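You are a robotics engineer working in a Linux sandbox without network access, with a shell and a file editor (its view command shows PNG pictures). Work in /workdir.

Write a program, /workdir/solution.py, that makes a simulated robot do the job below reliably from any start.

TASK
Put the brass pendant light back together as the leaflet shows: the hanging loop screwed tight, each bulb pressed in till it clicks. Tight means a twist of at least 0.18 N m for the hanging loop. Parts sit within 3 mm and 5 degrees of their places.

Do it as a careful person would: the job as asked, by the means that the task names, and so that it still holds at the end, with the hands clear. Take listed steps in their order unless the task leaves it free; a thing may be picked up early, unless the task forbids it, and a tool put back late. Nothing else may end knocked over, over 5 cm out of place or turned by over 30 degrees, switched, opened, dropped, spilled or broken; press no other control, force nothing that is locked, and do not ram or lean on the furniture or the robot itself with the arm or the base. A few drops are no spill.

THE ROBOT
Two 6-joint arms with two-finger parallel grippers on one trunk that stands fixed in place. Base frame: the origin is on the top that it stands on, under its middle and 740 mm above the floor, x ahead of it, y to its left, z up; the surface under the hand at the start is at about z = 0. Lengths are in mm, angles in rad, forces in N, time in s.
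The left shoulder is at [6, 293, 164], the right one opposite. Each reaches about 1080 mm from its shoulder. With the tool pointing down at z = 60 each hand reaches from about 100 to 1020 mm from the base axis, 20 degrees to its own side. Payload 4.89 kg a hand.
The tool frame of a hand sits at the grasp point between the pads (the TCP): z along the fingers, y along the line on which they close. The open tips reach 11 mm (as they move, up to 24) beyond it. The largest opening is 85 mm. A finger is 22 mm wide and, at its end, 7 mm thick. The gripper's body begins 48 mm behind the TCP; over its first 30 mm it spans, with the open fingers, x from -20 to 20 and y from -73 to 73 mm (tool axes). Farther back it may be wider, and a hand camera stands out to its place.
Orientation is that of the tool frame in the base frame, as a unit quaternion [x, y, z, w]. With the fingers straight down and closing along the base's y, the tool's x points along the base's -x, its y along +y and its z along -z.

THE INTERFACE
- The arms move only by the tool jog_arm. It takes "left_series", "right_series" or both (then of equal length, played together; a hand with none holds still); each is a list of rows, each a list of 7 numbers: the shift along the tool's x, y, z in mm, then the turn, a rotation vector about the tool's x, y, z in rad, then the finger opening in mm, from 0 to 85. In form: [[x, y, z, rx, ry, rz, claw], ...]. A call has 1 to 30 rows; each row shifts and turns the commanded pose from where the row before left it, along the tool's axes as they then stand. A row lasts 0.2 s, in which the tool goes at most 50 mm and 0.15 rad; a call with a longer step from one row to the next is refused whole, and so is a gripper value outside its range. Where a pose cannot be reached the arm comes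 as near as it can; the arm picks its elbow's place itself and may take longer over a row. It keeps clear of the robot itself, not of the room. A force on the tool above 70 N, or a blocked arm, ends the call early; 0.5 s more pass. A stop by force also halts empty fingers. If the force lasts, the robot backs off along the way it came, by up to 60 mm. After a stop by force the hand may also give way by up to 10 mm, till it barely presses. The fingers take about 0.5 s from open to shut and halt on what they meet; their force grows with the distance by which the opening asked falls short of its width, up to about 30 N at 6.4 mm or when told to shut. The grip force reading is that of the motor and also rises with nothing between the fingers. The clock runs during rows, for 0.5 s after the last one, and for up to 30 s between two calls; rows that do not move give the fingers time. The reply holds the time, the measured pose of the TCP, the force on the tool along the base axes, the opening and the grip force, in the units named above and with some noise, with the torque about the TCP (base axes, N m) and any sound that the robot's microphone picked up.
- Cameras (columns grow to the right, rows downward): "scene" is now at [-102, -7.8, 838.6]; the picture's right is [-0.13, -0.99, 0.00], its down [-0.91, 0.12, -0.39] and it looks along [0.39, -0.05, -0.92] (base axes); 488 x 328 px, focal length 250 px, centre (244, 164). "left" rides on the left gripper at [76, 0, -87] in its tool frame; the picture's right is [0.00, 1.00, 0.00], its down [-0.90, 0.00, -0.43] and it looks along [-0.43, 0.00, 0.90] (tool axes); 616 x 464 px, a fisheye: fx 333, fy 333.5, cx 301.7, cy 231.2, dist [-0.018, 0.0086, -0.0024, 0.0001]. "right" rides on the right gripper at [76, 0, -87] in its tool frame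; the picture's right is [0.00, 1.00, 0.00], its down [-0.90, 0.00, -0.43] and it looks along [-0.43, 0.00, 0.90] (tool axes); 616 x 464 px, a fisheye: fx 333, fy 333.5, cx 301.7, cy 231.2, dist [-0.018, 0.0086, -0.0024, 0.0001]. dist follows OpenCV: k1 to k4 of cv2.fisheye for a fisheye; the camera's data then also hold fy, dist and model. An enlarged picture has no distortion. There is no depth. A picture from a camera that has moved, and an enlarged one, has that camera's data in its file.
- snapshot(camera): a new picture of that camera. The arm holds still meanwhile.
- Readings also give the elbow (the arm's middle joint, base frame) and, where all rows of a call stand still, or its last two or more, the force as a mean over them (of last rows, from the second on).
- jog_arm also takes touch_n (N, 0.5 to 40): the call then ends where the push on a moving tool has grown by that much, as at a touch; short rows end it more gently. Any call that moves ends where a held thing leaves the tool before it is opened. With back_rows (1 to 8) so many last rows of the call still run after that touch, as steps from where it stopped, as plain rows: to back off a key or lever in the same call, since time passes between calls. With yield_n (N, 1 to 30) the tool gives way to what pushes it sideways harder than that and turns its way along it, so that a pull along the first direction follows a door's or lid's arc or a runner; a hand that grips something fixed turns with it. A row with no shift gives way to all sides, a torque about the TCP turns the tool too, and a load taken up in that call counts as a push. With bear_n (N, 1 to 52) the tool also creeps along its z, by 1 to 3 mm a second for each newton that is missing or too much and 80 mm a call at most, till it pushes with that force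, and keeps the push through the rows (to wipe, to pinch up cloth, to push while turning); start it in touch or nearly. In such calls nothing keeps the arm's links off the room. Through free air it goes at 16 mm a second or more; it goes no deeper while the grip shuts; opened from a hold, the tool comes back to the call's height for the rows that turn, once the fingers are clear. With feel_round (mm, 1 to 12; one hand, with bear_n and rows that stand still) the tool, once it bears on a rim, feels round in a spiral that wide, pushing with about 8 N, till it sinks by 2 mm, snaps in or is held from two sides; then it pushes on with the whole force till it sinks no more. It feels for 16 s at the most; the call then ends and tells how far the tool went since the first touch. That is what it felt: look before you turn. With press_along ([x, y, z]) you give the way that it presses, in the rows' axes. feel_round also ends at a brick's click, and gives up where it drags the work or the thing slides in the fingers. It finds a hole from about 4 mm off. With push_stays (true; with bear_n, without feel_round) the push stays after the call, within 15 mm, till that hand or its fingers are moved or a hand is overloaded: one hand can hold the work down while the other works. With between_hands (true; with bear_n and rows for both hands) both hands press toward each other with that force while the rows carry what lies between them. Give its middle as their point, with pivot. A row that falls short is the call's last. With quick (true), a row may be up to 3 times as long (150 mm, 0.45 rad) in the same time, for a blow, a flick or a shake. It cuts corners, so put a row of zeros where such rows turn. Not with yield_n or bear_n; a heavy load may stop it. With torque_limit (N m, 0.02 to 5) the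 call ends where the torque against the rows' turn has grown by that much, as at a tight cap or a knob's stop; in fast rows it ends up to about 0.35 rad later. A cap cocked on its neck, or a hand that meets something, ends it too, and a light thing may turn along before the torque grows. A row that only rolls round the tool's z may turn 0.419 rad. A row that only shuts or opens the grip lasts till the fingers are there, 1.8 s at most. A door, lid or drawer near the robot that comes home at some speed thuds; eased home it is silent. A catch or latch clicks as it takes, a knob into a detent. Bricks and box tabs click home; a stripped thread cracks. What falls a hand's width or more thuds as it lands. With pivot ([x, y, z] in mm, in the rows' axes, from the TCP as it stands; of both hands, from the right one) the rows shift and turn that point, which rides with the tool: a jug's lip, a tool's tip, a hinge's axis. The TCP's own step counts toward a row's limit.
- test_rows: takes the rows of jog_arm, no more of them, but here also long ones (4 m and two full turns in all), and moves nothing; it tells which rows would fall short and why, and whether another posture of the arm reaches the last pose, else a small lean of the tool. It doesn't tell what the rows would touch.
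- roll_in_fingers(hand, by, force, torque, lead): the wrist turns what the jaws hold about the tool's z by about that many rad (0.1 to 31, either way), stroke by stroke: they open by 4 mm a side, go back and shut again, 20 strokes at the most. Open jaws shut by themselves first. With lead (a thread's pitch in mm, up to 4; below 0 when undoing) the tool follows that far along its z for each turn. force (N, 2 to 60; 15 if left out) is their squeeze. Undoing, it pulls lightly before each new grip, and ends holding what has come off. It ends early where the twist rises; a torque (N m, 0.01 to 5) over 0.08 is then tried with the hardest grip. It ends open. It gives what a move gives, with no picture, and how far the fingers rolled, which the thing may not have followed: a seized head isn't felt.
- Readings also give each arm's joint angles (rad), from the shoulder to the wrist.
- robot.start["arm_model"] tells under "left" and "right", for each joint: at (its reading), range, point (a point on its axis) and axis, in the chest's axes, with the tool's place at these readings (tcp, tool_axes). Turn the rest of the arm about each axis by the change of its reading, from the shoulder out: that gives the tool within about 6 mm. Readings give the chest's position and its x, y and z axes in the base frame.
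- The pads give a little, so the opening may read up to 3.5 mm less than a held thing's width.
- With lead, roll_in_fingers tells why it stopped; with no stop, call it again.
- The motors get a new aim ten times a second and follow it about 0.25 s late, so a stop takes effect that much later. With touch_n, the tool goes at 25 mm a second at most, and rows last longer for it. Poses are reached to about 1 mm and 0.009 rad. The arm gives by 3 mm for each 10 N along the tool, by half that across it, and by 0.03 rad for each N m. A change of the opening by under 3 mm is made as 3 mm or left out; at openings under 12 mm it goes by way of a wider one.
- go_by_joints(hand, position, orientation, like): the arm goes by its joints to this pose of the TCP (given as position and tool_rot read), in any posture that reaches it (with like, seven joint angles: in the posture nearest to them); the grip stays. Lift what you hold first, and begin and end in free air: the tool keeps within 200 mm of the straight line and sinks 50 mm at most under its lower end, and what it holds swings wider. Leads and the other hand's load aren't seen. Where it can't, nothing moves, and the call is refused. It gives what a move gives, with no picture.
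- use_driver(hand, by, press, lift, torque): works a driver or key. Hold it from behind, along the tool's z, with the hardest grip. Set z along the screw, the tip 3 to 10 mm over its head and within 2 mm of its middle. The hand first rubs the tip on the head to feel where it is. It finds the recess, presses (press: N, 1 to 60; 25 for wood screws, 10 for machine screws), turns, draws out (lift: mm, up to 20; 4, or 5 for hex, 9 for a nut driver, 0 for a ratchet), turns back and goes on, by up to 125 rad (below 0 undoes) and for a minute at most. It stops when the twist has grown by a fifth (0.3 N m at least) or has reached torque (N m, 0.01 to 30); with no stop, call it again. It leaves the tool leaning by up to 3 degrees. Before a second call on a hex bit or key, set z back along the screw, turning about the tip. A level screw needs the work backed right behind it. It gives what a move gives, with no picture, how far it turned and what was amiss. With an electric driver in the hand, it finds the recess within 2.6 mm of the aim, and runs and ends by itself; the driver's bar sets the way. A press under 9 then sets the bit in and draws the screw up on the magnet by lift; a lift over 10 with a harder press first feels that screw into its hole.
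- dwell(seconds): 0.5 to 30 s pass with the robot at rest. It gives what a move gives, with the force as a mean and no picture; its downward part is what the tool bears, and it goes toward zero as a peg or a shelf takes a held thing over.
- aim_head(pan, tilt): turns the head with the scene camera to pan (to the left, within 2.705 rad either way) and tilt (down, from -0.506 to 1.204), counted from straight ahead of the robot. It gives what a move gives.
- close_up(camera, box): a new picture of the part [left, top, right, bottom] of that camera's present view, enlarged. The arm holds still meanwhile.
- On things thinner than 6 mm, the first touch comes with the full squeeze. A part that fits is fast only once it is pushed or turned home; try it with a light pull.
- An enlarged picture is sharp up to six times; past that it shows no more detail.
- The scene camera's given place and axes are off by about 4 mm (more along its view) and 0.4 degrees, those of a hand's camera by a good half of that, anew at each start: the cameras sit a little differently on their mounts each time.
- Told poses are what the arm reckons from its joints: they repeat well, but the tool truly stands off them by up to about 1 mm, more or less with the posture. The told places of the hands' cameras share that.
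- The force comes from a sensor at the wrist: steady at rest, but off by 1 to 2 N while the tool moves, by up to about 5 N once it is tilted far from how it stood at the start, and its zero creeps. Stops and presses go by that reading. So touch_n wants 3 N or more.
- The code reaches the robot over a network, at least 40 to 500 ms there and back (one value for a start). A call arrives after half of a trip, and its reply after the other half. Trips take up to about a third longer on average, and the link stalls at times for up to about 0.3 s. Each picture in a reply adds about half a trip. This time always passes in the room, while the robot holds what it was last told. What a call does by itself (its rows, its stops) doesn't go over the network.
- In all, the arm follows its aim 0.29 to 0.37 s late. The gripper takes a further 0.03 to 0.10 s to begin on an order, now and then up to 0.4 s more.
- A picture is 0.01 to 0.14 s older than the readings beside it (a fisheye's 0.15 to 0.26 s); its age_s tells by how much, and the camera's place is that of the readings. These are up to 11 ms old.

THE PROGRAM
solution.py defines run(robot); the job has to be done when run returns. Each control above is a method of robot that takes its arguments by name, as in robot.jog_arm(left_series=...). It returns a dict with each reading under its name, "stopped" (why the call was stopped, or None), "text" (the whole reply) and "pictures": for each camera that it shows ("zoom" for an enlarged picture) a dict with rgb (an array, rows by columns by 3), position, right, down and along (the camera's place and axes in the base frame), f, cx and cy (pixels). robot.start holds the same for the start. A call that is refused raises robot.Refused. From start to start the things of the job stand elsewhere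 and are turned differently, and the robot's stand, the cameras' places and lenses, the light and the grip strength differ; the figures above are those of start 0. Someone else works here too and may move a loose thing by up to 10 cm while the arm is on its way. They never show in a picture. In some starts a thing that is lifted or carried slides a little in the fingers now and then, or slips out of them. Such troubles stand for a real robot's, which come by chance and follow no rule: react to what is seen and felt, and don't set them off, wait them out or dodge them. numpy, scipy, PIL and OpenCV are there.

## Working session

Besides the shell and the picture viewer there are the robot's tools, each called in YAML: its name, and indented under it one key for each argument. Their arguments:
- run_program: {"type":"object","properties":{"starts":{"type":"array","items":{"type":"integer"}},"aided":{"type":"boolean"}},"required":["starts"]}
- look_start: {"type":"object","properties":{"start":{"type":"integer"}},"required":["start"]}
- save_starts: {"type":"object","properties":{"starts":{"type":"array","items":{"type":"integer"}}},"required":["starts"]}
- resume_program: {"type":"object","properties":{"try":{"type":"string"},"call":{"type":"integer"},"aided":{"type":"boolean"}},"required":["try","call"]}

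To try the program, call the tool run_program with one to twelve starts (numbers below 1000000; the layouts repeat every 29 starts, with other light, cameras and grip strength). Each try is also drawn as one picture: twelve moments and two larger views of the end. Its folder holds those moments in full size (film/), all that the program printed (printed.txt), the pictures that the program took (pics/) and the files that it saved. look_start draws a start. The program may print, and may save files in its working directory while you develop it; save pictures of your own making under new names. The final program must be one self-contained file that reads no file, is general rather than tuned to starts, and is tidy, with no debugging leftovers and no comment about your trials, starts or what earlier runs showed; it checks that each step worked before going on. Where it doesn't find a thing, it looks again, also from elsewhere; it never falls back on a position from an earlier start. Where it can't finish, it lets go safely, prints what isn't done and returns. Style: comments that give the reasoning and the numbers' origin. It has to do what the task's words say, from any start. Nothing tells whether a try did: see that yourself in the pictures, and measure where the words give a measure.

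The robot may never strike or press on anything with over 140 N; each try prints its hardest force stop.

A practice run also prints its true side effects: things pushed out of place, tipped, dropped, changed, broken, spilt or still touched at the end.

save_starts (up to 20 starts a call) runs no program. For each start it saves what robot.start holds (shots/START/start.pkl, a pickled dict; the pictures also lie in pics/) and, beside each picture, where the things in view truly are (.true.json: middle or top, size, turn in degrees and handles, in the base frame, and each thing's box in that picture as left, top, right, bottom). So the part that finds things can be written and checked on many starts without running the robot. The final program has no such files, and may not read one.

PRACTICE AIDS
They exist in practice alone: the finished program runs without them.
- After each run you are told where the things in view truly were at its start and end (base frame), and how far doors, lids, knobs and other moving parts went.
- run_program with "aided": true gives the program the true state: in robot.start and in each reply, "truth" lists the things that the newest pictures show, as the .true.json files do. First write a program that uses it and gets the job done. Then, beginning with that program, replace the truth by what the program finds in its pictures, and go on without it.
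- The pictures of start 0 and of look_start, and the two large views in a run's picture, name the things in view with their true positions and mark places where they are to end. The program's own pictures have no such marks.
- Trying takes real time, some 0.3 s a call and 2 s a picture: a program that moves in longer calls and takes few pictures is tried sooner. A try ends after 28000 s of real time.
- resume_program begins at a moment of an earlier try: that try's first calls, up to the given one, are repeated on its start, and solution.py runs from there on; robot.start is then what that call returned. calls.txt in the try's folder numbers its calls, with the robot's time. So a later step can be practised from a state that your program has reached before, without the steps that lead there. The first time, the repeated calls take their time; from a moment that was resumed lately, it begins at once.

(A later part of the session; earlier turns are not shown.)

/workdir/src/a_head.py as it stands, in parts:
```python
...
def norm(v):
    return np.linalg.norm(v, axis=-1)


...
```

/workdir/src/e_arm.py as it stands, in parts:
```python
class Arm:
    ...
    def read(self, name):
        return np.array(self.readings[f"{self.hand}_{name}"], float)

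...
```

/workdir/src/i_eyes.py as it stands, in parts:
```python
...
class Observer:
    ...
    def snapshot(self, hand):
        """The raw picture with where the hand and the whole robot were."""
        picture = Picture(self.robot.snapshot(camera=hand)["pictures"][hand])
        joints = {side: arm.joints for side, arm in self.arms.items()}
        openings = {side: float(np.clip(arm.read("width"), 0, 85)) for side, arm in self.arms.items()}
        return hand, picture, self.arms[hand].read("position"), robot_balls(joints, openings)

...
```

run_program:
  starts: [118,131,132,136,137,138,139,140,142,143,144,117]

```text
start 118: the program ran to its end; ended at 988 s after 397 calls; force stops 0; side effects: none; picture: runs/033_start118/film.png
truly, at the start (base frame, mm): amber glass dish middle [305.0, 34.0, 7.0], turned 72.0 degrees; candle sleeve middle [301.0, -43.0, 22.0], turned -59.0 degrees; frosted glass shade middle [317.0, -398.0, 50.0], turned 63.0 degrees; amber glass dish middle [400.0, 167.0, 7.0], turned 2.0 degrees; candle sleeve middle [323.0, 185.0, 22.0], turned -77.0 degrees; frosted glass shade middle [537.0, -144.0, 50.0], turned 74.0 degrees; amber glass dish middle [174.0, 298.0, 7.0], turned -130.0 degrees; candle sleeve middle [432.0, 43.0, 22.0], turned -12.0 degrees; frosted glass shade middle [446.0, -330.0, 50.0], turned 69.0 degrees; blue glass column middle [491.0, -230.0, 35.0], turned 152.0 degrees; brass collar middle [440.0, -101.0, 10.0], turned 69.0 degrees; candle bulb middle [108.0, -134.0, 10.0], turned -85.0 degrees; candle bulb middle [281.0, -230.0, 10.0], turned 116.0 degrees; candle bulb middle [368.0, -511.0, 10.0], turned -11.0 degrees; hanging loop middle [407.0, -175.0, 9.0], turned -139.0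 degrees; leaflet middle [599.0, 170.0, 133.0], turned -90.0 degrees
truly, at the end (base frame, mm): amber glass dish middle [247.0, -39.0, 73.0], turned 72.0 degrees; candle sleeve middle [247.0, -39.0, 93.0], turned -28.0 degrees; frosted glass shade middle [246.0, -221.0, 121.0], turned 108.0 degrees; amber glass dish middle [406.0, -130.0, 73.0], turned -28.0 degrees; candle sleeve middle [247.0, -221.0, 93.0], turned -171.0 degrees; frosted glass shade middle [246.0, -39.0, 121.0], turned 104.0 degrees; amber glass dish middle [247.0, -221.0, 73.0], turned -85.0 degrees; candle sleeve middle [405.0, -130.0, 93.0], turned -26.0 degrees; frosted glass shade middle [405.0, -129.0, 121.0], turned 99.0 degrees; blue glass column middle [300.0, -130.0, 97.0], turned -180.0 degrees; brass collar middle [300.0, -131.0, 142.0], turned 68.0 degrees; candle bulb middle [405.0, -130.0, 131.0], turned -138.0 degrees; candle bulb middle [247.0, -39.0, 131.0], turned -125.0 degrees; candle bulb middle [247.0, -221.0, 131.0], turned 2.0 degrees; hanging loop middle [300.0, -130.0, 176.0], turned 159.0 degrees
The pendant light is together again.

start 131: the program ran to its end; ended at 1147 s after 478 calls; force stops 0; side effects: none; picture: runs/033_start131/film.png
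truly, at the start (base frame, mm): amber glass dish middle [238.0, 150.0, 7.0], turned 105.0 degrees; candle sleeve middle [438.0, 262.0, 22.0], turned 153.0 degrees; frosted glass shade middle [416.0, -77.0, 50.0], turned 91.0 degrees; amber glass dish middle [292.0, -110.0, 7.0], turned 177.0 degrees; candle sleeve middle [55.0, 266.0, 22.0], turned 85.0 degrees; frosted glass shade middle [373.0, -209.0, 50.0], turned -159.0 degrees; amber glass dish middle [137.0, 143.0, 7.0], turned -146.0 degrees; candle sleeve middle [289.0, 343.0, 22.0], turned 50.0 degrees; frosted glass shade middle [458.0, -384.0, 50.0], turned 43.0 degrees; blue glass column middle [524.0, -166.0, 35.0], turned -41.0 degrees; brass collar middle [358.0, 100.0, 10.0], turned -75.0 degrees; candle bulb middle [173.0, -392.0, 10.0], turned 97.0 degrees; candle bulb middle [527.0, -235.0, 10.0], turned -1.0 degrees; candle bulb middle [219.0, -67.0, 10.0], turned -170.0 degrees; hanging loop middle [359.0, -336.0, 9.0], turned -122.0 degrees; leaflet middle [580.0, 249.0, 133.0], turned -87.0 degrees
truly, at the end (base frame, mm): amber glass dish middle [248.0, 61.0, 73.0], turned 90.0 degrees; candle sleeve middle [248.0, 61.0, 93.0], turned 108.0 degrees; frosted glass shade middle [247.0, 61.0, 121.0], turned 150.0 degrees; amber glass dish middle [405.0, -30.0, 73.0], turned -169.0 degrees; candle sleeve middle [405.0, -30.0, 93.0], turned 160.0 degrees; frosted glass shade middle [248.0, -120.0, 121.0], turned -144.0 degrees; amber glass dish middle [248.0, -121.0, 73.0], turned -160.0 degrees; candle sleeve middle [247.0, -121.0, 93.0], turned -56.0 degrees; frosted glass shade middle [406.0, -29.0, 121.0], turned 88.0 degrees; blue glass column middle [301.0, -30.0, 97.0], turned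 -12.0 degrees; brass collar middle [300.0, -30.0, 142.0], turned -90.0 degrees; candle bulb middle [405.0, -30.0, 131.0], turned -150.0 degrees; candle bulb middle [248.0, 61.0, 131.0], turned 56.0 degrees; candle bulb middle [247.0, -121.0, 131.0], turned 140.0 degrees; hanging loop middle [300.0, -30.0, 176.0], turned 148.0 degrees; leaflet middle [580.0, 249.0, 133.0], turned -87.0 degrees
The pendant light is together again.

start 132: the program ran to its end; ended at 1013 s after 436 calls; force stops 0; side effects: none; picture: runs/033_start132/film.png
truly, at the start (base frame, mm): amber glass dish middle [238.0, 620.0, 7.0], turned -28.0 degrees; candle sleeve middle [454.0, 63.0, 22.0], turned 84.0 degrees; frosted glass shade middle [280.0, -294.0, 50.0], turned -137.0 degrees; amber glass dish middle [308.0, 383.0, 7.0], turned -99.0 degrees; candle sleeve middle [381.0, 346.0, 22.0], turned -132.0 degrees; frosted glass shade middle [291.0, 19.0, 50.0], turned -20.0 degrees; amber glass dish middle [132.0, 112.0, 7.0], turned -27.0 degrees; candle sleeve middle [193.0, 298.0, 22.0], turned 70.0 degrees; frosted glass shade middle [152.0, -48.0, 50.0], turned 0.0 degrees; blue glass column middle [524.0, 54.0, 35.0], turned -178.0 degrees; brass collar middle [380.0, 510.0, 10.0], turned 126.0 degrees; candle bulb middle [297.0, 255.0, 10.0], turned -167.0 degrees; candle bulb middle [520.0, -102.0, 10.0], turned -69.0 degrees; candle bulb middle [223.0, 31.0, 10.0], turned -95.0 degrees; hanging loop middle [94.0, -130.0, 9.0], turned 71.0 degrees; brass cover plate middle [180.0, 975.0, 6.0], turned -90.0 degrees
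truly, at the end (base frame, mm): amber glass dish middle [248.0, 30.0, 73.0], turned -148.0 degrees; candle sleeve middle [248.0, 30.0, 93.0], turned 53.0 degrees; frosted glass shade middle [405.0, 120.0, 121.0], turned -91.0 degrees; amber glass dish middle [406.0, 120.0, 73.0], turned -144.0 degrees; candle sleeve middle [248.0, 211.0, 93.0], turned -162.0 degrees; frosted glass shade middle [248.0, 211.0, 121.0], turned 41.0 degrees; amber glass dish middle [248.0, 211.0, 73.0], turned 3.0 degrees; candle sleeve middle [405.0, 120.0, 93.0], turned 116.0 degrees; frosted glass shade middle [248.0, 29.0, 121.0], turned -15.0 degrees; blue glass column middle [300.0, 120.0, 97.0], turned -178.0 degrees; brass collar middle [300.0, 120.0, 142.0], turned 22.0 degrees; candle bulb middle [248.0, 29.0, 131.0], turned 137.0 degrees; candle bulb middle [248.0, 211.0, 131.0], turned -119.0 degrees; candle bulb middle [405.0, 120.0, 131.0], turned -152.0 degrees; hanging loop middle [300.0, 120.0, 176.0], turned 36.0 degrees; leaflet middle [596.0, 447.0, 133.0], turned -90.0 degrees
The pendant light is together again.

start 136: the program ran to its end; ended at 990 s after 426 calls; force stops 0; side effects: none; picture: runs/033_start136/film.png
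truly, at the start (base frame, mm): amber glass dish middle [153.0, 191.0, 7.0], turned -4.0 degrees; candle sleeve middle [392.0, -29.0, 22.0], turned -2.0 degrees; frosted glass shade middle [385.0, -107.0, 50.0], turned -33.0 degrees; amber glass dish middle [242.0, 73.0, 7.0], turned -158.0 degrees; candle sleeve middle [313.0, 59.0, 22.0], turned 141.0 degrees; frosted glass shade middle [275.0, -284.0, 50.0], turned 142.0 degrees; amber glass dish middle [283.0, 331.0, 7.0], turned -34.0 degrees; candle sleeve middle [238.0, 199.0, 22.0], turned -60.0 degrees; frosted glass shade middle [498.0, -344.0, 50.0], turned -10.0 degrees; blue glass column middle [75.0, 246.0, 35.0], turned -130.0 degrees; brass collar middle [400.0, 67.0, 10.0], turned -23.0 degrees; candle bulb middle [245.0, -98.0, 10.0], turned 168.0 degrees; candle bulb middle [357.0, -418.0, 10.0], turned -23.0 degrees; candle bulb middle [157.0, -73.0, 10.0], turned -20.0 degrees; hanging loop middle [467.0, -168.0, 9.0], turned -115.0 degrees; leaflet middle [549.0, 270.0, 133.0], turned -90.0 degrees
truly, at the end (base frame, mm): amber glass dish middle [198.0, 61.0, 73.0], turned -5.0 degrees; candle sleeve middle [198.0, 61.0, 93.0], turned 58.0 degrees; frosted glass shade middle [198.0, 61.0, 121.0], turned -48.0 degrees; amber glass dish middle [355.0, -30.0, 73.0], turned -53.0 degrees; candle sleeve middle [198.0, -120.0, 93.0], turned 112.0 degrees; frosted glass shade middle [199.0, -120.0, 121.0], turned -173.0 degrees; amber glass dish middle [198.0, -120.0, 73.0], turned -109.0 degrees; candle sleeve middle [355.0, -30.0, 93.0], turned -76.0 degrees; frosted glass shade middle [356.0, -30.0, 121.0], turned 20.0 degrees; blue glass column middle [250.0, -30.0, 97.0], turned -55.0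 degrees; brass collar middle [250.0, -30.0, 142.0], turned 6.0 degrees; candle bulb middle [198.0, -121.0, 131.0], turned 91.0 degrees; candle bulb middle [355.0, -30.0, 131.0], turned 2.0 degrees; candle bulb middle [198.0, 61.0, 131.0], turned -118.0 degrees; hanging loop middle [250.0, -30.0, 176.0], turned 163.0 degrees; leaflet middle [549.0, 270.0, 133.0], turned -90.0 degrees
Trying again: the brass collar is not between the fingers.
Trying again: the brass collar has been moved.
The pendant light is together again.

start 137: the program ran to its end; ended at 1004 s after 400 calls; force stops 0; side effects: none; picture: runs/033_start137/film.png
truly, at the start (base frame, mm): amber glass dish middle [204.0, 423.0, 7.0], turned 12.0 degrees; candle sleeve middle [477.0, 101.0, 22.0], turned -117.0 degrees; frosted glass shade middle [376.0, -13.0, 50.0], turned -98.0 degrees; amber glass dish middle [141.0, 57.0, 7.0], turned -19.0 degrees; candle sleeve middle [317.0, 503.0, 22.0], turned 83.0 degrees; frosted glass shade middle [277.0, -284.0, 50.0], turned -71.0 degrees; amber glass dish middle [246.0, 245.0, 7.0], turned -22.0 degrees; candle sleeve middle [138.0, 243.0, 22.0], turned 2.0 degrees; frosted glass shade middle [536.0, 188.0, 50.0], turned -112.0 degrees; blue glass column middle [422.0, 150.0, 35.0], turned 90.0 degrees; brass collar middle [330.0, 412.0, 10.0], turned 59.0 degrees; candle bulb middle [412.0, -322.0, 10.0], turned -63.0 degrees; candle bulb middle [529.0, -37.0, 10.0], turned 94.0 degrees; candle bulb middle [234.0, 130.0, 10.0], turned 62.0 degrees; hanging loop middle [340.0, -133.0, 9.0], turned 8.0 degrees; leaflet middle [544.0, 468.0, 133.0], turned -87.0 degrees
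truly, at the end (base frame, mm): amber glass dish middle [405.0, 120.0, 73.0], turned 13.0 degrees; candle sleeve middle [248.0, 29.0, 93.0], turned -116.0 degrees; frosted glass shade middle [248.0, 30.0, 121.0], turned -98.0 degrees; amber glass dish middle [247.0, 211.0, 73.0], turned -4.0 degrees; candle sleeve middle [247.0, 211.0, 93.0], turned 23.0 degrees; frosted glass shade middle [405.0, 120.0, 121.0], turned -26.0 degrees; amber glass dish middle [248.0, 29.0, 73.0], turned -127.0 degrees; candle sleeve middle [405.0, 120.0, 93.0], turned 62.0 degrees; frosted glass shade middle [247.0, 211.0, 121.0], turned -67.0 degrees; blue glass column middle [300.0, 120.0, 97.0], turned 0.0 degrees; brass collar middle [300.0, 120.0, 142.0], turned -30.0 degrees; candle bulb middle [248.0, 29.0, 131.0], turned -1.0 degrees; candle bulb middle [248.0, 211.0, 131.0], turned 15.0 degrees; candle bulb middle [405.0, 120.0, 131.0], turned -31.0 degrees; hanging loop middle [300.0, 120.0, 176.0], turned -43.0 degrees; leaflet middle [544.0, 468.0, 133.0], turned -87.0 degrees
The pendant light is together again.

start 138: the program ran to its end; ended at 895 s after 317 calls; force stops 0; side effects: none; picture: runs/033_start138/film.png
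truly, at the start (base frame, mm): amber glass dish middle [167.0, -113.0, 7.0], turned 125.0 degrees; candle sleeve middle [164.0, 180.0, 22.0], turned 139.0 degrees; frosted glass shade middle [518.0, -318.0, 50.0], turned -27.0 degrees; amber glass dish middle [283.0, 280.0, 7.0], turned 88.0 degrees; candle sleeve middle [325.0, 40.0, 22.0], turned -68.0 degrees; frosted glass shade middle [425.0, 48.0, 50.0], turned 168.0 degrees; amber glass dish middle [177.0, 334.0, 7.0], turned -109.0 degrees; candle sleeve middle [209.0, 70.0, 22.0], turned -117.0 degrees; frosted glass shade middle [469.0, -426.0, 50.0], turned -124.0 degrees; blue glass column middle [367.0, 182.0, 35.0], turned 171.0 degrees; brass collar middle [256.0, 156.0, 10.0], turned -120.0 degrees; candle bulb middle [323.0, -94.0, 9.0], turned -92.0 degrees; candle bulb middle [83.0, -208.0, 10.0], turned 122.0 degrees; candle bulb middle [368.0, -299.0, 10.0], turned -88.0 degrees; hanging loop middle [115.0, -274.0, 9.0], turned -97.0 degrees; leaflet middle [528.0, 332.0, 133.0], turned -92.0 degrees
truly, at the end (base frame, mm): amber glass dish middle [247.0, -121.0, 73.0], turned 110.0 degrees; candle sleeve middle [248.0, -121.0, 93.0], turned 109.0 degrees; frosted glass shade middle [518.0, -318.0, 50.0], turned -27.0 degrees; amber glass dish middle [248.0, 61.0, 73.0], turned 44.0 degrees; candle sleeve middle [248.0, 61.0, 93.0], turned -143.0 degrees; frosted glass shade middle [425.0, 48.0, 50.0], turned 168.0 degrees; amber glass dish middle [405.0, -30.0, 73.0], turned -80.0 degrees; candle sleeve middle [405.0, -30.0, 93.0], turned -147.0 degrees; frosted glass shade middle [469.0, -426.0, 50.0], turned -124.0 degrees; blue glass column middle [300.0, -30.0, 97.0], turned 140.0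 degrees; brass collar middle [300.0, -30.0, 142.0], turned -90.0 degrees; candle bulb middle [323.0, -94.0, 9.0], turned -92.0 degrees; candle bulb middle [405.0, -30.0, 131.0], turned -4.0 degrees; candle bulb middle [248.0, 61.0, 131.0], turned -133.0 degrees; hanging loop middle [300.0, -30.0, 176.0], turned -59.0 degrees; leaflet middle [528.0, 332.0, 133.0], turned -92.0 degrees
Trying again: no way was found to take the candle bulb.
Stopped: the candle bulb could not be fitted.
Not done: candle bulb (1), frosted glass shade (3).

start 139: the program ran to its end; ended at 1107 s after 414 calls; force stops 0; side effects: none; picture: runs/033_start139/film.png
truly, at the start (base frame, mm): amber glass dish middle [203.0, 12.0, 7.0], turned -32.0 degrees; candle sleeve middle [459.0, 47.0, 22.0], turned 81.0 degrees; frosted glass shade middle [346.0, -246.0, 50.0], turned 151.0 degrees; amber glass dish middle [113.0, 278.0, 7.0], turned -106.0 degrees; candle sleeve middle [139.0, 125.0, 22.0], turned -145.0 degrees; frosted glass shade middle [366.0, -86.0, 50.0], turned 75.0 degrees; amber glass dish middle [312.0, 428.0, 7.0], turned -31.0 degrees; candle sleeve middle [242.0, 454.0, 22.0], turned -164.0 degrees; frosted glass shade middle [553.0, -138.0, 50.0], turned -128.0 degrees; blue glass column middle [280.0, 201.0, 35.0], turned 130.0 degrees; brass collar middle [288.0, 105.0, 10.0], turned -167.0 degrees; candle bulb middle [482.0, -337.0, 10.0], turned 44.0 degrees; candle bulb middle [93.0, -263.0, 10.0], turned -32.0 degrees; candle bulb middle [371.0, -338.0, 10.0], turned 37.0 degrees; hanging loop middle [11.0, -133.0, 9.0], turned 79.0 degrees; leaflet middle [560.0, 304.0, 133.0], turned -88.0 degrees
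truly, at the end (base frame, mm): amber glass dish middle [406.0, 20.0, 73.0], turned -32.0 degrees; candle sleeve middle [405.0, 20.0, 93.0], turned 20.0 degrees; frosted glass shade middle [405.0, 20.0, 121.0], turned -165.0 degrees; amber glass dish middle [247.0, 111.0, 73.0], turned 29.0 degrees; candle sleeve middle [247.0, -71.0, 93.0], turned -160.0 degrees; frosted glass shade middle [247.0, 111.0, 121.0], turned 105.0 degrees; amber glass dish middle [248.0, -71.0, 73.0], turned -121.0 degrees; candle sleeve middle [247.0, 111.0, 93.0], turned -180.0 degrees; frosted glass shade middle [248.0, -71.0, 121.0], turned -99.0 degrees; blue glass column middle [300.0, 20.0, 97.0], turned 100.0 degrees; brass collar middle [300.0, 20.0, 142.0], turned 118.0 degrees; candle bulb middle [248.0, 111.0, 131.0], turned 52.0 degrees; candle bulb middle [247.0, -71.0, 131.0], turned -167.0 degrees; candle bulb middle [405.0, 20.0, 131.0], turned 9.0 degrees; hanging loop middle [300.0, 20.0, 176.0], turned -54.0 degrees; leaflet middle [560.0, 304.0, 133.0], turned -88.0 degrees
The pendant light is together again.

start 140: the program ran to its end; ended at 988 s after 410 calls; force stops 0; side effects: none; picture: runs/033_start140/film.png
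truly, at the start (base frame, mm): amber glass dish middle [136.0, 29.0, 7.0], turned -153.0 degrees; candle sleeve middle [447.0, 181.0, 22.0], turned -83.0 degrees; frosted glass shade middle [384.0, -93.0, 50.0], turned -46.0 degrees; amber glass dish middle [348.0, 205.0, 7.0], turned 46.0 degrees; candle sleeve middle [457.0, 419.0, 22.0], turned -13.0 degrees; frosted glass shade middle [541.0, 94.0, 50.0], turned 18.0 degrees; amber glass dish middle [251.0, 433.0, 7.0], turned 163.0 degrees; candle sleeve middle [168.0, 271.0, 22.0], turned -110.0 degrees; frosted glass shade middle [524.0, -137.0, 50.0], turned 74.0 degrees; blue glass column middle [376.0, -11.0, 35.0], turned -173.0 degrees; brass collar middle [357.0, 347.0, 10.0], turned 46.0 degrees; candle bulb middle [36.0, -221.0, 10.0], turned -179.0 degrees; candle bulb middle [233.0, -54.0, 10.0], turned 60.0 degrees; candle bulb middle [136.0, -158.0, 10.0], turned -129.0 degrees; hanging loop middle [344.0, -361.0, 9.0], turned -12.0 degrees; leaflet middle [599.0, 370.0, 133.0], turned -90.0 degrees
truly, at the end (base frame, mm): amber glass dish middle [248.0, -21.0, 73.0], turned -127.0 degrees; candle sleeve middle [405.0, 70.0, 93.0], turned -97.0 degrees; frosted glass shade middle [248.0, -21.0, 121.0], turned -31.0 degrees; amber glass dish middle [406.0, 70.0, 73.0], turned 35.0 degrees; candle sleeve middle [248.0, 161.0, 93.0], turned -56.0 degrees; frosted glass shade middle [406.0, 70.0, 121.0], turned 68.0 degrees; amber glass dish middle [248.0, 161.0, 73.0], turned -104.0 degrees; candle sleeve middle [248.0, -21.0, 93.0], turned -66.0 degrees; frosted glass shade middle [249.0, 161.0, 121.0], turned 119.0 degrees; blue glass column middle [301.0, 70.0, 97.0], turned -128.0 degrees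; brass collar middle [300.0, 70.0, 142.0], turned 30.0 degrees; candle bulb middle [247.0, -21.0, 131.0], turned 7.0 degrees; candle bulb middle [248.0, 161.0, 131.0], turned 37.0 degrees; candle bulb middle [405.0, 70.0, 131.0], turned -119.0 degrees; hanging loop middle [300.0, 70.0, 176.0], turned -53.0 degrees; leaflet middle [599.0, 370.0, 133.0], turned -90.0 degrees
Trying again: the hand met something on its way to the amber glass dish.
Trying again: the amber glass dish has been moved.
Trying again: the amber glass dish has to be taken in another way.
Trying again: the hand cannot get to the candle bulb in this way.
The pendant light is together again.

start 142: the program ran to its end; ended at 1165 s after 465 calls; force stops 0; side effects: none; picture: runs/033_start142/film.png
truly, at the start (base frame, mm): amber glass dish middle [231.0, 161.0, 7.0], turned -86.0 degrees; candle sleeve middle [7.0, 248.0, 22.0], turned 158.0 degrees; frosted glass shade middle [425.0, -370.0, 50.0], turned -142.0 degrees; amber glass dish middle [308.0, 33.0, 7.0], turned -170.0 degrees; candle sleeve middle [275.0, 355.0, 22.0], turned 140.0 degrees; frosted glass shade middle [278.0, -237.0, 50.0], turned -93.0 degrees; amber glass dish middle [136.0, -84.0, 7.0], turned 179.0 degrees; candle sleeve middle [314.0, -127.0, 22.0], turned 31.0 degrees; frosted glass shade middle [496.0, -229.0, 50.0], turned 78.0 degrees; blue glass column middle [366.0, 121.0, 35.0], turned -72.0 degrees; brass collar middle [450.0, -33.0, 10.0], turned 85.0 degrees; candle bulb middle [269.0, -372.0, 10.0], turned 88.0 degrees; candle bulb middle [105.0, -161.0, 10.0], turned -21.0 degrees; candle bulb middle [183.0, -208.0, 10.0], turned -60.0 degrees; hanging loop middle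 [376.0, -211.0, 9.0], turned -173.0 degrees; leaflet middle [549.0, 220.0, 133.0], turned -90.0 degrees
truly, at the end (base frame, mm): amber glass dish middle [355.0, -79.0, 73.0], turned -101.0 degrees; candle sleeve middle [198.0, -171.0, 93.0], turned -128.0 degrees; frosted glass shade middle [356.0, -80.0, 121.0], turned -97.0 degrees; amber glass dish middle [198.0, 11.0, 73.0], turned 175.0 degrees; candle sleeve middle [198.0, 11.0, 93.0], turned 65.0 degrees; frosted glass shade middle [198.0, 11.0, 121.0], turned -25.0 degrees; amber glass dish middle [198.0, -171.0, 73.0], turned 149.0 degrees; candle sleeve middle [355.0, -80.0, 93.0], turned 150.0 degrees; frosted glass shade middle [198.0, -170.0, 121.0], turned 108.0 degrees; blue glass column middle [250.0, -80.0, 97.0], turned -97.0 degrees; brass collar middle [250.0, -80.0, 142.0], turned 24.0 degrees; candle bulb middle [198.0, -171.0, 131.0], turned -32.0 degrees; candle bulb middle [198.0, 11.0, 131.0], turned 63.0 degrees; candle bulb middle [355.0, -80.0, 131.0], turned -14.0 degrees; hanging loop middle [250.0, -80.0, 176.0], turned 50.0 degrees
Trying again: the candle bulb has to be taken in another way.
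Trying again: the hand cannot get to the candle bulb in this way.
Trying again: the candle bulb has to be taken in another way.
Trying again: the hand cannot get to the candle bulb in this way.
The pendant light is together again.

start 143: the program ran to its end; ended at 950 s after 399 calls; force stops 0; side effects: none; picture: runs/033_start143/film.png
truly, at the start (base frame, mm): amber glass dish middle [241.0, 160.0, 7.0], turned -60.0 degrees; candle sleeve middle [139.0, 53.0, 22.0], turned -30.0 degrees; frosted glass shade middle [337.0, -122.0, 50.0], turned 82.0 degrees; amber glass dish middle [394.0, 131.0, 7.0], turned 108.0 degrees; candle sleeve middle [264.0, 319.0, 22.0], turned 54.0 degrees; frosted glass shade middle [338.0, -248.0, 50.0], turned -90.0 degrees; amber glass dish middle [409.0, 374.0, 7.0], turned -97.0 degrees; candle sleeve middle [119.0, -8.0, 22.0], turned 1.0 degrees; frosted glass shade middle [231.0, -402.0, 50.0], turned -2.0 degrees; blue glass column middle [279.0, 423.0, 35.0], turned -82.0 degrees; brass collar middle [1.0, 182.0, 10.0], turned 37.0 degrees; candle bulb middle [397.0, -40.0, 10.0], turned 48.0 degrees; candle bulb middle [133.0, -76.0, 10.0], turned 175.0 degrees; candle bulb middle [262.0, -276.0, 10.0], turned 11.0 degrees; hanging loop middle [438.0, -332.0, 9.0], turned -112.0 degrees; leaflet middle [589.0, 320.0, 133.0], turned -89.0 degrees
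truly, at the end (base frame, mm): amber glass dish middle [406.0, 20.0, 73.0], turned -150.0 degrees; candle sleeve middle [405.0, 20.0, 93.0], turned -30.0 degrees; frosted glass shade middle [248.0, -70.0, 121.0], turned 97.0 degrees; amber glass dish middle [248.0, 111.0, 73.0], turned 108.0 degrees; candle sleeve middle [247.0, 111.0, 93.0], turned 24.0 degrees; frosted glass shade middle [248.0, 111.0, 121.0], turned -30.0 degrees; amber glass dish middle [248.0, -71.0, 73.0], turned -172.0 degrees; candle sleeve middle [248.0, -71.0, 93.0], turned -119.0 degrees; frosted glass shade middle [405.0, 20.0, 121.0], turned -2.0 degrees; blue glass column middle [300.0, 20.0, 97.0], turned 129.0 degrees; brass collar middle [300.0, 20.0, 142.0], turned 98.0 degrees; candle bulb middle [248.0, 111.0, 131.0], turned 71.0 degrees; candle bulb middle [247.0, -71.0, 131.0], turned 28.0 degrees; candle bulb middle [405.0, 20.0, 131.0], turned -24.0 degrees; hanging loop middle [300.0, 20.0, 176.0], turned 66.0 degrees; leaflet middle [589.0, 320.0, 133.0], turned -89.0 degrees
The pendant light is together again.

start 144: the program ran to its end; ended at 2988 s after 1575 calls; force stops 0; side effects: ch shade0 on the floor; picture: runs/033_start144/film.png
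truly, at the start (base frame, mm): amber glass dish middle [168.0, 9.0, 7.0], turned 118.0 degrees; candle sleeve middle [488.0, 112.0, 22.0], turned 133.0 degrees; frosted glass shade middle [267.0, -334.0, 50.0], turned 98.0 degrees; amber glass dish middle [328.0, 220.0, 7.0], turned -25.0 degrees; candle sleeve middle [293.0, 393.0, 22.0], turned -134.0 degrees; frosted glass shade middle [477.0, -76.0, 50.0], turned -104.0 degrees; amber glass dish middle [232.0, 202.0, 7.0], turned -57.0 degrees; candle sleeve middle [286.0, -18.0, 22.0], turned 122.0 degrees; frosted glass shade middle [412.0, -361.0, 50.0], turned 132.0 degrees; blue glass column middle [378.0, -29.0, 35.0], turned 157.0 degrees; brass collar middle [198.0, 345.0, 10.0], turned 97.0 degrees; candle bulb middle [97.0, -114.0, 10.0], turned -9.0 degrees; candle bulb middle [351.0, -280.0, 10.0], turned 98.0 degrees; candle bulb middle [518.0, -195.0, 10.0], turned -17.0 degrees; hanging loop middle [301.0, -120.0, 9.0], turned -13.0 degrees; leaflet middle [561.0, 420.0, 133.0], turned -86.0 degrees
truly, at the end (base frame, mm): amber glass dish middle [247.0, -21.0, 73.0], turned 133.0 degrees; candle sleeve middle [405.0, 69.0, 93.0], turned 118.0 degrees; frosted glass shade middle [240.0, -776.0, -711.0], turned 118.0 degrees; amber glass dish middle [248.0, 161.0, 73.0], turned -40.0 degrees; candle sleeve middle [248.0, 161.0, 93.0], turned 135.0 degrees; frosted glass shade middle [405.0, 70.0, 121.0], turned -118.0 degrees; amber glass dish middle [405.0, 70.0, 73.0], turned -132.0 degrees; candle sleeve middle [248.0, -21.0, 93.0], turned 104.0 degrees; frosted glass shade middle [248.0, 160.0, 121.0], turned -153.0 degrees; blue glass column middle [300.0, 70.0, 97.0], turned 171.0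 degrees; brass collar middle [301.0, 70.0, 142.0], turned 114.0 degrees; candle bulb middle [405.0, 70.0, 131.0], turned -151.0 degrees; candle bulb middle [247.0, -21.0, 131.0], turned -10.0 degrees; candle bulb middle [248.0, 161.0, 131.0], turned 42.0 degrees; hanging loop middle [300.0, 70.0, 176.0], turned 48.0 degrees; leaflet middle [561.0, 420.0, 133.0], turned -86.0 degrees
Trying again: the frosted glass shade slipped out of the fingers.
Trying again: the fingers did not get hold of the frosted glass shade.
Trying again: the frosted glass shade has to be taken in another way.
Trying again: no frosted glass shade was found.
Stopped: the frosted glass shade could not be fitted.
Not done: frosted glass shade (1).

start 117: the program ran to its end; ended at 1280 s after 478 calls; force stops 0; side effects: none; picture: runs/033_start117/film.png
truly, at the start (base frame, mm): amber glass dish middle [244.0, -140.0, 7.0], turned -117.0 degrees; candle sleeve middle [363.0, 50.0, 22.0], turned 178.0 degrees; frosted glass shade middle [499.0, -309.0, 50.0], turned -29.0 degrees; amber glass dish middle [254.0, 397.0, 7.0], turned 176.0 degrees; candle sleeve middle [363.0, -16.0, 22.0], turned 19.0 degrees; frosted glass shade middle [405.0, -195.0, 50.0], turned 22.0 degrees; amber glass dish middle [328.0, 224.0, 7.0], turned -9.0 degrees; candle sleeve middle [86.0, 81.0, 22.0], turned 144.0 degrees; frosted glass shade middle [218.0, -441.0, 50.0], turned 107.0 degrees; blue glass column middle [283.0, 132.0, 35.0], turned -157.0 degrees; brass collar middle [180.0, 55.0, 10.0], turned 32.0 degrees; candle bulb middle [199.0, 118.0, 10.0], turned -132.0 degrees; candle bulb middle [500.0, -229.0, 10.0], turned 172.0 degrees; hanging loop middle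 [283.0, 9.0, 9.0], turned -61.0 degrees; leaflet middle [492.0, 292.0, 133.0], turned -90.0 degrees
truly, at the end (base frame, mm): amber glass dish middle [148.0, -121.0, 73.0], turned -102.0 degrees; candle sleeve middle [305.0, -30.0, 93.0], turned 164.0 degrees; frosted glass shade middle [148.0, 61.0, 121.0], turned 33.0 degrees; amber glass dish middle [148.0, 61.0, 73.0], turned 161.0 degrees; candle sleeve middle [148.0, -121.0, 93.0], turned 64.0 degrees; frosted glass shade middle [147.0, -122.0, 121.0], turned 64.0 degrees; amber glass dish middle [305.0, -29.0, 73.0], turned -38.0 degrees; candle sleeve middle [148.0, 61.0, 93.0], turned 69.0 degrees; frosted glass shade middle [305.0, -30.0, 121.0], turned 150.0 degrees; blue glass column middle [200.0, -30.0, 97.0], turned 173.0 degrees; brass collar middle [200.0, -30.0, 142.0], turned 32.0 degrees; candle bulb middle [147.0, -121.0, 131.0], turned 122.0 degrees; candle bulb middle [148.0, 61.0, 131.0], turned -112.0 degrees; candle bulb middle [305.0, -30.0, 131.0], turned 59.0 degrees; hanging loop middle [200.0, -30.0, 176.0], turned 133.0 degrees; leaflet middle [492.0, 292.0, 133.0], turned -90.0 degrees
Trying again: the candle bulb has to be taken in another way.
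Trying again: the hand cannot get to the candle bulb in this way.
The pendant light is together again.
```

```bash
cd /workdir; grep -E "STEP|plan|TROUBLE|CHANGE|lamp|rest bulb" runs/033_start138/log.txt | cut -c1-330 | awk '!/STEP/' | head -40
```

```text
  22   22.7   lamp [300.  -29.9   0. ] 0.0 missing [] rack [ 228.2 -282.1    0. ] leaflet [430.5 331.2   0. ] (16s) ['column[366. 183.]', 'dish[282. 280.]', 'dish[ 166. -112.]', 'dish[176. 336.]', 'shade[ 516. -319.]', 'shade[424.  48.]', 'shade[ 468. -426.]', 'sleeve[325.  39.]', 'sleeve[209.  70.]', 'sleeve[164. 181.]', 'bulb[
  48   66.1   plan column at [365.8 182.9  35. ] left fit lean 0 tilt 0 w 26 gap 7.1 merit 23.0 (22s)
  69  125.4   plan collar at [256. 156.  10.] left fit lean 0 tilt 0 w 36 gap 7.1 merit 23.0 (14s)
  89  174.9   plan loop at [ 114.8 -272.1    9.2] right SHIFT lean 115 tilt 18 w 26 gap 5.4 merit 8.4 (18s)
  95  202.5    rest bulb [  82.9 -206.5    9.6] moved [1.8 2.6 0. ] yaw -58 (4) share 0.69 reach 5 
 111  248.8   plan loop at [ 460.  -220.     9.2] right fit lean 77 tilt 31 w 26 gap 6.3 merit 16.7 (14s)
 145  447.8   plan dish at [ 166.3 -112.     7.1] right fit lean 0 tilt 0 w 59 gap 6.9 merit 23.0 (17s)
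 167  507.4   plan dish at [282.3 280.4   7.1] left fit lean 0 tilt 0 w 59 gap 6.9 merit 22.8 (13s)
 189  562.2   plan dish at [175.6 335.8   7.1] left fit lean -30 tilt 30 w 59 gap 6.9 merit 18.0 (13s)
 209  615.5   plan sleeve at [325.3  39.4  22.3] left fit lean 0 tilt 0 w 24 gap 6.6 merit 21.5 (14s)
 229  666.4   plan sleeve at [164.  181.3  22.3] left fit lean 0 tilt 0 w 24 gap 7.1 merit 21.9 (13s)
 250  713.3   plan sleeve at [208.7  70.   22.3] left fit lean 30 tilt 30 w 24 gap 4.1 merit 16.3 (9s)
 270  764.0   plan bulb at [ 365.8 -297.1    9.6] right fit lean 60 tilt 30 w 19 gap 6.9 merit 19.7 (3s)
 276  777.3    rest bulb [ 367.8 -297.6    9.6] moved [-0.   0.3  0. ] yaw 92 (-2) share 0.74 reach 7 
 276  777.3    rest bulb [ 367.6 -291.4    9.6] moved [-0.2  6.5  0. ] yaw -88 (-2) share 0.41 reach 7 
 280  788.6    rest bulb [ 368.2 -298.1    9.6] moved [ 0.5 -0.4  0. ] yaw 92 (-0) share 0.65 reach 4 
 296  820.8   plan bulb at [  82.9 -206.5    9.6] right fit lean -105 tilt 15 w 19 gap 6.9 merit 18.6 (2s)
 300  827.5    rest bulb [  82.4 -207.1    9.6] moved [-0.5  0.2  0. ] yaw -58 (0) share 0.73 reach 7 
 300  827.5    rest bulb [  85.8 -212.4    9.6] moved [ 2.9 -5.1  0. ] yaw 122 (0) share 0.44 reach 7 
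 304  836.6    rest bulb [  83.  -207.1    9.6] moved [0.6 0.  0. ] yaw -58 (0) share 0.71 reach 4 
 315  861.3 TROUBLE in next_move : no way was found to take the candle bulb
 315  861.3 TROUBLE in next_move : no way was found to take the candle bulb
 315  861.3 TROUBLE in next_move : no way was found to take the candle bulb
 315  861.3 TROUBLE in next_move : no way was found to take the candle bulb
 315  861.3 TROUBLE in next_move : no way was found to take the candle bulb
 315  861.3 TROUBLE in next_move : no way was found to take the candle bulb
 315  861.3 TROUBLE in next_move : no way was found to take the candle bulb
 315  861.3 TROUBLE in next_move : no way was found to take the candle bulb
 315  861.3 TROUBLE in next_move : no way was found to take the candle bulb
 315  861.3 TROUBLE in next_move : no way was found to take the candle bulb
 315  861.3 TROUBLE in next_move : no way was found to take the candle bulb
 315  861.3 TROUBLE in next_move : no way was found to take the candle bulb
 315  861.3 TROUBLE in next_move : no way was found to take the candle bulb
 315  861.3 TROUBLE in next_move : no way was found to take the candle bulb
 315  861.3 TROUBLE in next_move : no way was found to take the candle bulb
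 315  861.3 TROUBLE in next_move : no way was found to take the candle bulb
 315  861.3 TROUBLE in next_move : no way was found to take the candle bulb
 315  861.3 TROUBLE in next_move : no way was found to take the candle bulb
 315  861.3 TROUBLE in next_move : no way was found to take the candle bulb
 315  861.3 TROUBLE in next_move : no way was found to take the candle bulb
```

```bash
cd /workdir; n=$(grep -n "slipped out" runs/033_start144/log.txt | head -1 | cut -d: -f1); sed -n "$((n-14)),$((n+42))p" runs/033_start144/log.txt | cut -c1-240; cat /tmp/r1 /tmp/r2 | wc -l;  grep -h '\*\*' /tmp/r1 /tmp/r2 | cut -c1-300
```

```text
 335  808.9    held shade moved [0.1 0.  0.1] lean 0.0 (0.0) share 0.57 
 336  811.1   lined up peg 1 yaw 60 gap 20.7 miss [-0.1 -0. ]
 337  817.9       jog_ r {'touch_n': 12.0} at [248.6 161.8 139.2] F [ 0.8 -0.5  2.1] w 58.0 |  []
 338  819.2       jog_ r {'touch_n': 12.0} at [248.7 161.8 139.2] F [ 0.  -2.1  9.5] w 58.0 |  []
 338  819.2   lowered to [-0.3 -0.1  0.3]
 342  824.0    seat shade [0.  0.  0.3] share 0.40 
 342  824.0 STEP shade
 342  824.0   plan shade at [ 268.  -333.8   49.9] right fit lean 0 tilt 0 w 58 gap 6.8 merit 22.7 (1s)
 346  837.0    rest shade [ 268.2 -333.4   49.9] moved [0.2 0.4 0. ] yaw 0 (0) share 0.48 reach 7 
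 346  837.0    rest shade [ 268.4 -333.8   49.9] moved [ 0.4 -0.   0. ] yaw 180 (0) share 0.27 reach 7 
 349  845.1       jog_ r {'touch_n': 5.0} at [ 268.7 -333.9   68.1] F [ 0.6  0.1 -0.2] w 72.0 |  []
 350  845.1    rest shade [ 268.  -333.6   49.9] moved [-0.2 -0.2  0. ] yaw 0 (0) share 0.44 reach 4 
 351  847.4   gripped w 57.5 (57.7) gap 6.8
 352  850.0       jog_ r {'touch_n': 12.0} at [ 268.  -333.6   93.2] F [ 1.   0.2 -0.7] w 52.4 |  []
 353  851.6 TROUBLE in step : the frosted glass shade slipped out of the fingers
 353  851.6 RECOVER
 353  851.6 SURVEY
 355  854.6       jog_ r {} at [ 399.7 -500.1  410.8] F [-0.3 -0.9 -0.8] w 85.3 |  ['heard: thud, thud']
 400  910.0    no travel right [ 150. -620.  410.]
 400  910.0   lamp [301.1  70.3   0. ] -0.001 missing ['shade'] rack [ 156.8 -151.6    0. ] leaflet [465.2 413.2   0. ] (9s) ['shade[538. -21.]']
 405  924.1    seat shade [ 0.   0.  -2.8] share 0.12 
 408  935.1    seat shade [ 0.   0.  -7.3] share 0.17 
 411  945.4    seat shade [ 0.   0.  -6.4] share 0.30 
 411  945.4 STEP shade
 411  945.4 PRESS_HOME
 414  962.0       jog_ l {'touch_n': 5.0} at [248.9 -21.  132.2] F [ 0.8  1.5 -0.5] w 72.0 |  []
 417  967.1 TROUBLE in reach : the fingers did not get hold of the frosted glass shade
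 417  967.1 RECOVER
 417  967.1 SURVEY
 462 1023.9    no travel right [ 150. -620.  410.]
 462 1023.9   lamp [301.1  70.3   0. ] -0.001 missing ['shade'] rack [ 156.  -151.8    0. ] leaflet [465.2 413.2   0. ] (10s) ['shade[538. -21.]']
 467 1037.9    seat shade [ 0.   0.  -5.7] share 0.18 
 470 1050.8    seat shade [ 0.   0.  -5.5] share 0.16 
 473 1061.2    seat shade [ 0.   0.  -6.3] share 0.29 
 473 1061.2 STEP shade
 473 1061.2 PRESS_HOME
 478 1083.5       jog_ r {'touch_n': 5.0} at [249.  -20.5 132. ] F [ 0.5 -0.3 -0.2] w 72.4 |  []
 481 1088.9 TROUBLE in reach : the fingers did not get hold of the frosted glass shade
 481 1088.9 RECOVER
 481 1088.9 SURVEY
 528 1148.4    no travel right [ 150. -620.  410.]
 528 1148.4   lamp [301.1  70.3   0. ] -0.001 missing ['shade'] rack [ 155.2 -151.     0. ] leaflet [465.2 413.2   0. ] (10s) ['shade[538. -21.]']
 533 1163.2    seat shade [ 0.   0.  -6.4] share 0.24 
 536 1173.0    seat shade [ 0.   0.  -5.3] share 0.15 
 539 1181.2    seat shade [ 0.   0.  -6.5] share 0.24 
 542 1192.2    seat shade [ 0.   0.  -2.6] share 0.12 
 542 1192.2 STEP shade
 542 1192.2   plan shade at [538.4 -20.8  49.9] right SHIFT lean -150 tilt 30 w 58 gap 6.3 merit 9.4 (24s)
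 548 1231.9    rest shade [537.8 -21.4  49.9] moved [-0.6 -0.6  0. ] yaw 0 (0) share 0.25 reach 7 
 548 1231.9    rest shade [537.  -21.2  49.9] moved [-1.4 -0.4  0. ] yaw 180 (0) share 0.50 reach 7 
 548 1231.9 TROUBLE in step : the frosted glass shade has to be taken in another way
 548 1231.9 RECOVER
 548 1231.9 SURVEY
 595 1295.2    no travel right [ 150. -620.  410.]
 595 1295.2   lamp [301.1  70.3   0. ] -0.001 missing ['shade'] rack [ 155.7 -150.7    0. ] leaflet [465.2 413.2   0. ] (9s) ['shade[537. -21.]']
 600 1307.9    seat shade [ 0.   0.  -6.4] share 0.23 
 603 1319.5    seat shade [ 0.   0.  -7.3] share 0.17 
80
1026 [column>loop r w26 t18 g5.4 by324] [bulb>bulb r w47 t60 g6.8 by161] [bulb>shade r w58 t0 g6.8 by209] **no way was found to take the candle bulb** 204s
1043 [loop>loop r w26 t38 g6.9 by301] [bulb>shade r w58 t0 g6.8 by98] **no way was found to take the candle bulb** 735s
1062 [column>shade l w58 t0 g6.8 by156] [loop>dish r w59 t0 g6.9 by107] **no way was found to take the hanging loop** 53s
1069 [column>bulb l w19 t23 g5.6 by270] [column>bulb r w19 t24 g6.7 by261] **no way was found to take the candle bulb** 142s
1078 [column>bulb l w19 t23 g5.0 by271] **no way was found to take the candle bulb** 236s
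```

```bash
cd /workdir; ls runs | sed 's/_.*//' | uniq -c | tail -12 | tr '\n' ' '; echo; python3 - <<'E'
import glob,re
import numpy as np
for f in sorted(glob.glob('runs/0[2-3]*/log.txt')):
    L=open(f).read().split('\n'); n=0
    for i,l in enumerate(L):
        m=re.search(r'held (\w+) moved \[(.*?)\] lean (\S+) \((\S+)\) share (\S+)',l)
        if m:
            v=np.array(m[2].split(),float)
            if np.linalg.norm(v)>4.5 or abs(float(m[4]))>6: print(f[5:-8],l[:11],m[1],v,m[3],m[4],m[5])
        if 'TROUBLE' in l and ('slipped' in l or 'not seen clearly between' in l): print(f[5:-8],l[:110],'<<',L[i-1][11:130])
E
```

```text
      1 022       1 023       1 024       1 025       1 026      12 027       1 028       6 029       1 030      12 031       1 032      12 033 
021_start15  361  783.5 bulb [-7.6  0.  11. ] 44.8 0.0 0.41
021_start22  364  904.9 bulb [-8.8  0.   8.4] -105.0 0.0 0.42
027_start44  834 1721.1 loop [-7.9 -0.  10.2] -62.1 0.0 0.37
027_start49  982 1847.5 loop [-0.9  0.   1.7] 84.6 7.1 0.45
027_start52  981 2043.2 dish [-5.6 -0.   6.6] -30.0 0.0 0.75
027_start52 1183 2437.1 shade [0.7 0.  5.2] 0.1 0.0 0.61
027_start59  394  917.0 dish [0.7 0.  5.4] 0.1 0.0 0.49
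029_start33  197  546.5 TROUBLE in step : the amber glass dish slipped out of the fingers <<        jog_ r {'touch_n': 12.0} at [ 94.2 -78.9  45. ] F [ 0.3 -0.5 -1.2] w 0.0 | stopped in row 6 (right hand): the he
029_start59  267  696.4 dish [ 4.5 -0.   2.7] 48.6 3.5 0.68
029_start59  566 1339.6 shade [ 7.4 -0.  16. ] 74.9 0.0 0.34
029_start59  588 1391.2 shade [-6.2  0.  -1.7] -13.0 -13.1 0.39
030_start59  588 1389.7 shade [-3.7  0.   4.5] -8.3 -8.3 0.32
031_start58  150  404.5 dish [0.9 0.  5.8] -0.2 0.0 0.70
031_start63  138  434.4 TROUBLE in step : the amber glass dish slipped out of the fingers <<        jog_ l {'touch_n': 12.0} at [331.5 206.6  45. ] F [-0.4  1.2 -0.3] w 20.7 | stopped in row 6 (left hand): the he
033_start139  278  773.8 sleeve [-0.3  0.   5.3] -0.0 0.0 0.51
033_start144  353  851.6 TROUBLE in step : the frosted glass shade slipped out of the fingers <<        jog_ r {'touch_n': 12.0} at [ 268.  -333.6   93.2] F [ 1.   0.2 -0.7] w 52.4 |  []
```

```bash
cd /workdir/dev; cp ../solution.py /tmp/sol_033.py; cat > ../solution.py <<'E'
def run(robot):
    s=robot.start
    print({k:s[k] for k in s if k.startswith('right_')})
    r=robot.snapshot(camera='right')
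    print([t for t in r.get('truth',[]) if 'shade' in t['name']])
E
```

```text
(no output)
```

resume_program:
  try: "033_start144"
  call: 353
  aided: true

```text
start 144: the program ran to its end; ended at 852 s after 1 calls; force stops 0; side effects: ch shade0 is still touched; picture: runs/034_start144/film.png
truly, at the start (base frame, mm): amber glass dish middle [168.0, 9.0, 7.0], turned 118.0 degrees; candle sleeve middle [488.0, 112.0, 22.0], turned 133.0 degrees; frosted glass shade middle [267.0, -334.0, 50.0], turned 98.0 degrees; amber glass dish middle [328.0, 220.0, 7.0], turned -25.0 degrees; candle sleeve middle [293.0, 393.0, 22.0], turned -134.0 degrees; frosted glass shade middle [477.0, -76.0, 50.0], turned -104.0 degrees; amber glass dish middle [232.0, 202.0, 7.0], turned -57.0 degrees; candle sleeve middle [286.0, -18.0, 22.0], turned 122.0 degrees; frosted glass shade middle [412.0, -361.0, 50.0], turned 132.0 degrees; blue glass column middle [378.0, -29.0, 35.0], turned 157.0 degrees; brass collar middle [198.0, 345.0, 10.0], turned 97.0 degrees; candle bulb middle [97.0, -114.0, 10.0], turned -9.0 degrees; candle bulb middle [351.0, -280.0, 10.0], turned 98.0 degrees; candle bulb middle [518.0, -195.0, 10.0], turned -17.0 degrees; hanging loop middle [301.0, -120.0, 9.0], turned -13.0 degrees; leaflet middle [561.0, 420.0, 133.0], turned -86.0 degrees
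truly, at the end (base frame, mm): amber glass dish middle [248.0, -21.0, 73.0], turned 133.0 degrees; candle sleeve middle [405.0, 70.0, 93.0], turned 118.0 degrees; frosted glass shade middle [267.0, -333.0, 153.0], turned 94.0 degrees; amber glass dish middle [248.0, 161.0, 73.0], turned -40.0 degrees; candle sleeve middle [248.0, 161.0, 93.0], turned 135.0 degrees; frosted glass shade middle [536.0, -22.0, 50.0], turned -118.0 degrees; amber glass dish middle [406.0, 70.0, 73.0], turned -132.0 degrees; candle sleeve middle [248.0, -21.0, 93.0], turned 107.0 degrees; frosted glass shade middle [248.0, 160.0, 121.0], turned -153.0 degrees; blue glass column middle [300.0, 70.0, 97.0], turned 171.0 degrees; brass collar middle [301.0, 70.0, 142.0], turned 114.0 degrees; candle bulb middle [405.0, 70.0, 131.0], turned -151.0 degrees; candle bulb middle [247.0, -21.0, 131.0], turned -10.0 degrees; candle bulb middle [248.0, 161.0, 131.0], turned 42.0 degrees; hanging loop middle [300.0, 70.0, 176.0], turned 48.0 degrees; bulb rack middle [156.0, -151.0, 7.0], turned -94.0 degrees
{'right_position': [267.9, -333.6, 193.1], 'right_tool_rot': [-0.383, 0.924, -0.001, 0.0], 'right_contact_force': [0.9, -0.1, -1.9], 'right_moment': [-0.01, 0.13, -0.01], 'right_width': 52.4, 'right_grasp_force': 31.0, 'right_joint angles': [-0.243, -0.819, 0.0, 2.438, 1.62, 1.571, -1.026], 'right_elbow': [-240.0, -338.8, 454.1]}
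[{'name': 'frosted glass shade', 'centre': [267.0, -333.0, 153.0], 'size': [58.0, 58.0, 100.0], 'yaw': 94.0, 'tilt': 1, 'foot_top_z': [102.0, 203.0]}, {'name': 'frosted glass shade', 'centre': [536.0, -22.0, 50.0], 'size': [58.0, 58.0, 100.0], 'yaw': -118.0, 'tilt': 0, 'foot_top_z': [0.0, 100.0]}, {'name': 'frosted glass shade', 'centre': [248.0, 160.0, 121.0], 'size': [58.0, 58.0, 100.0], 'yaw': -153.0, 'tilt': 0, 'foot_top_z': [71.0, 171.0]}]
```

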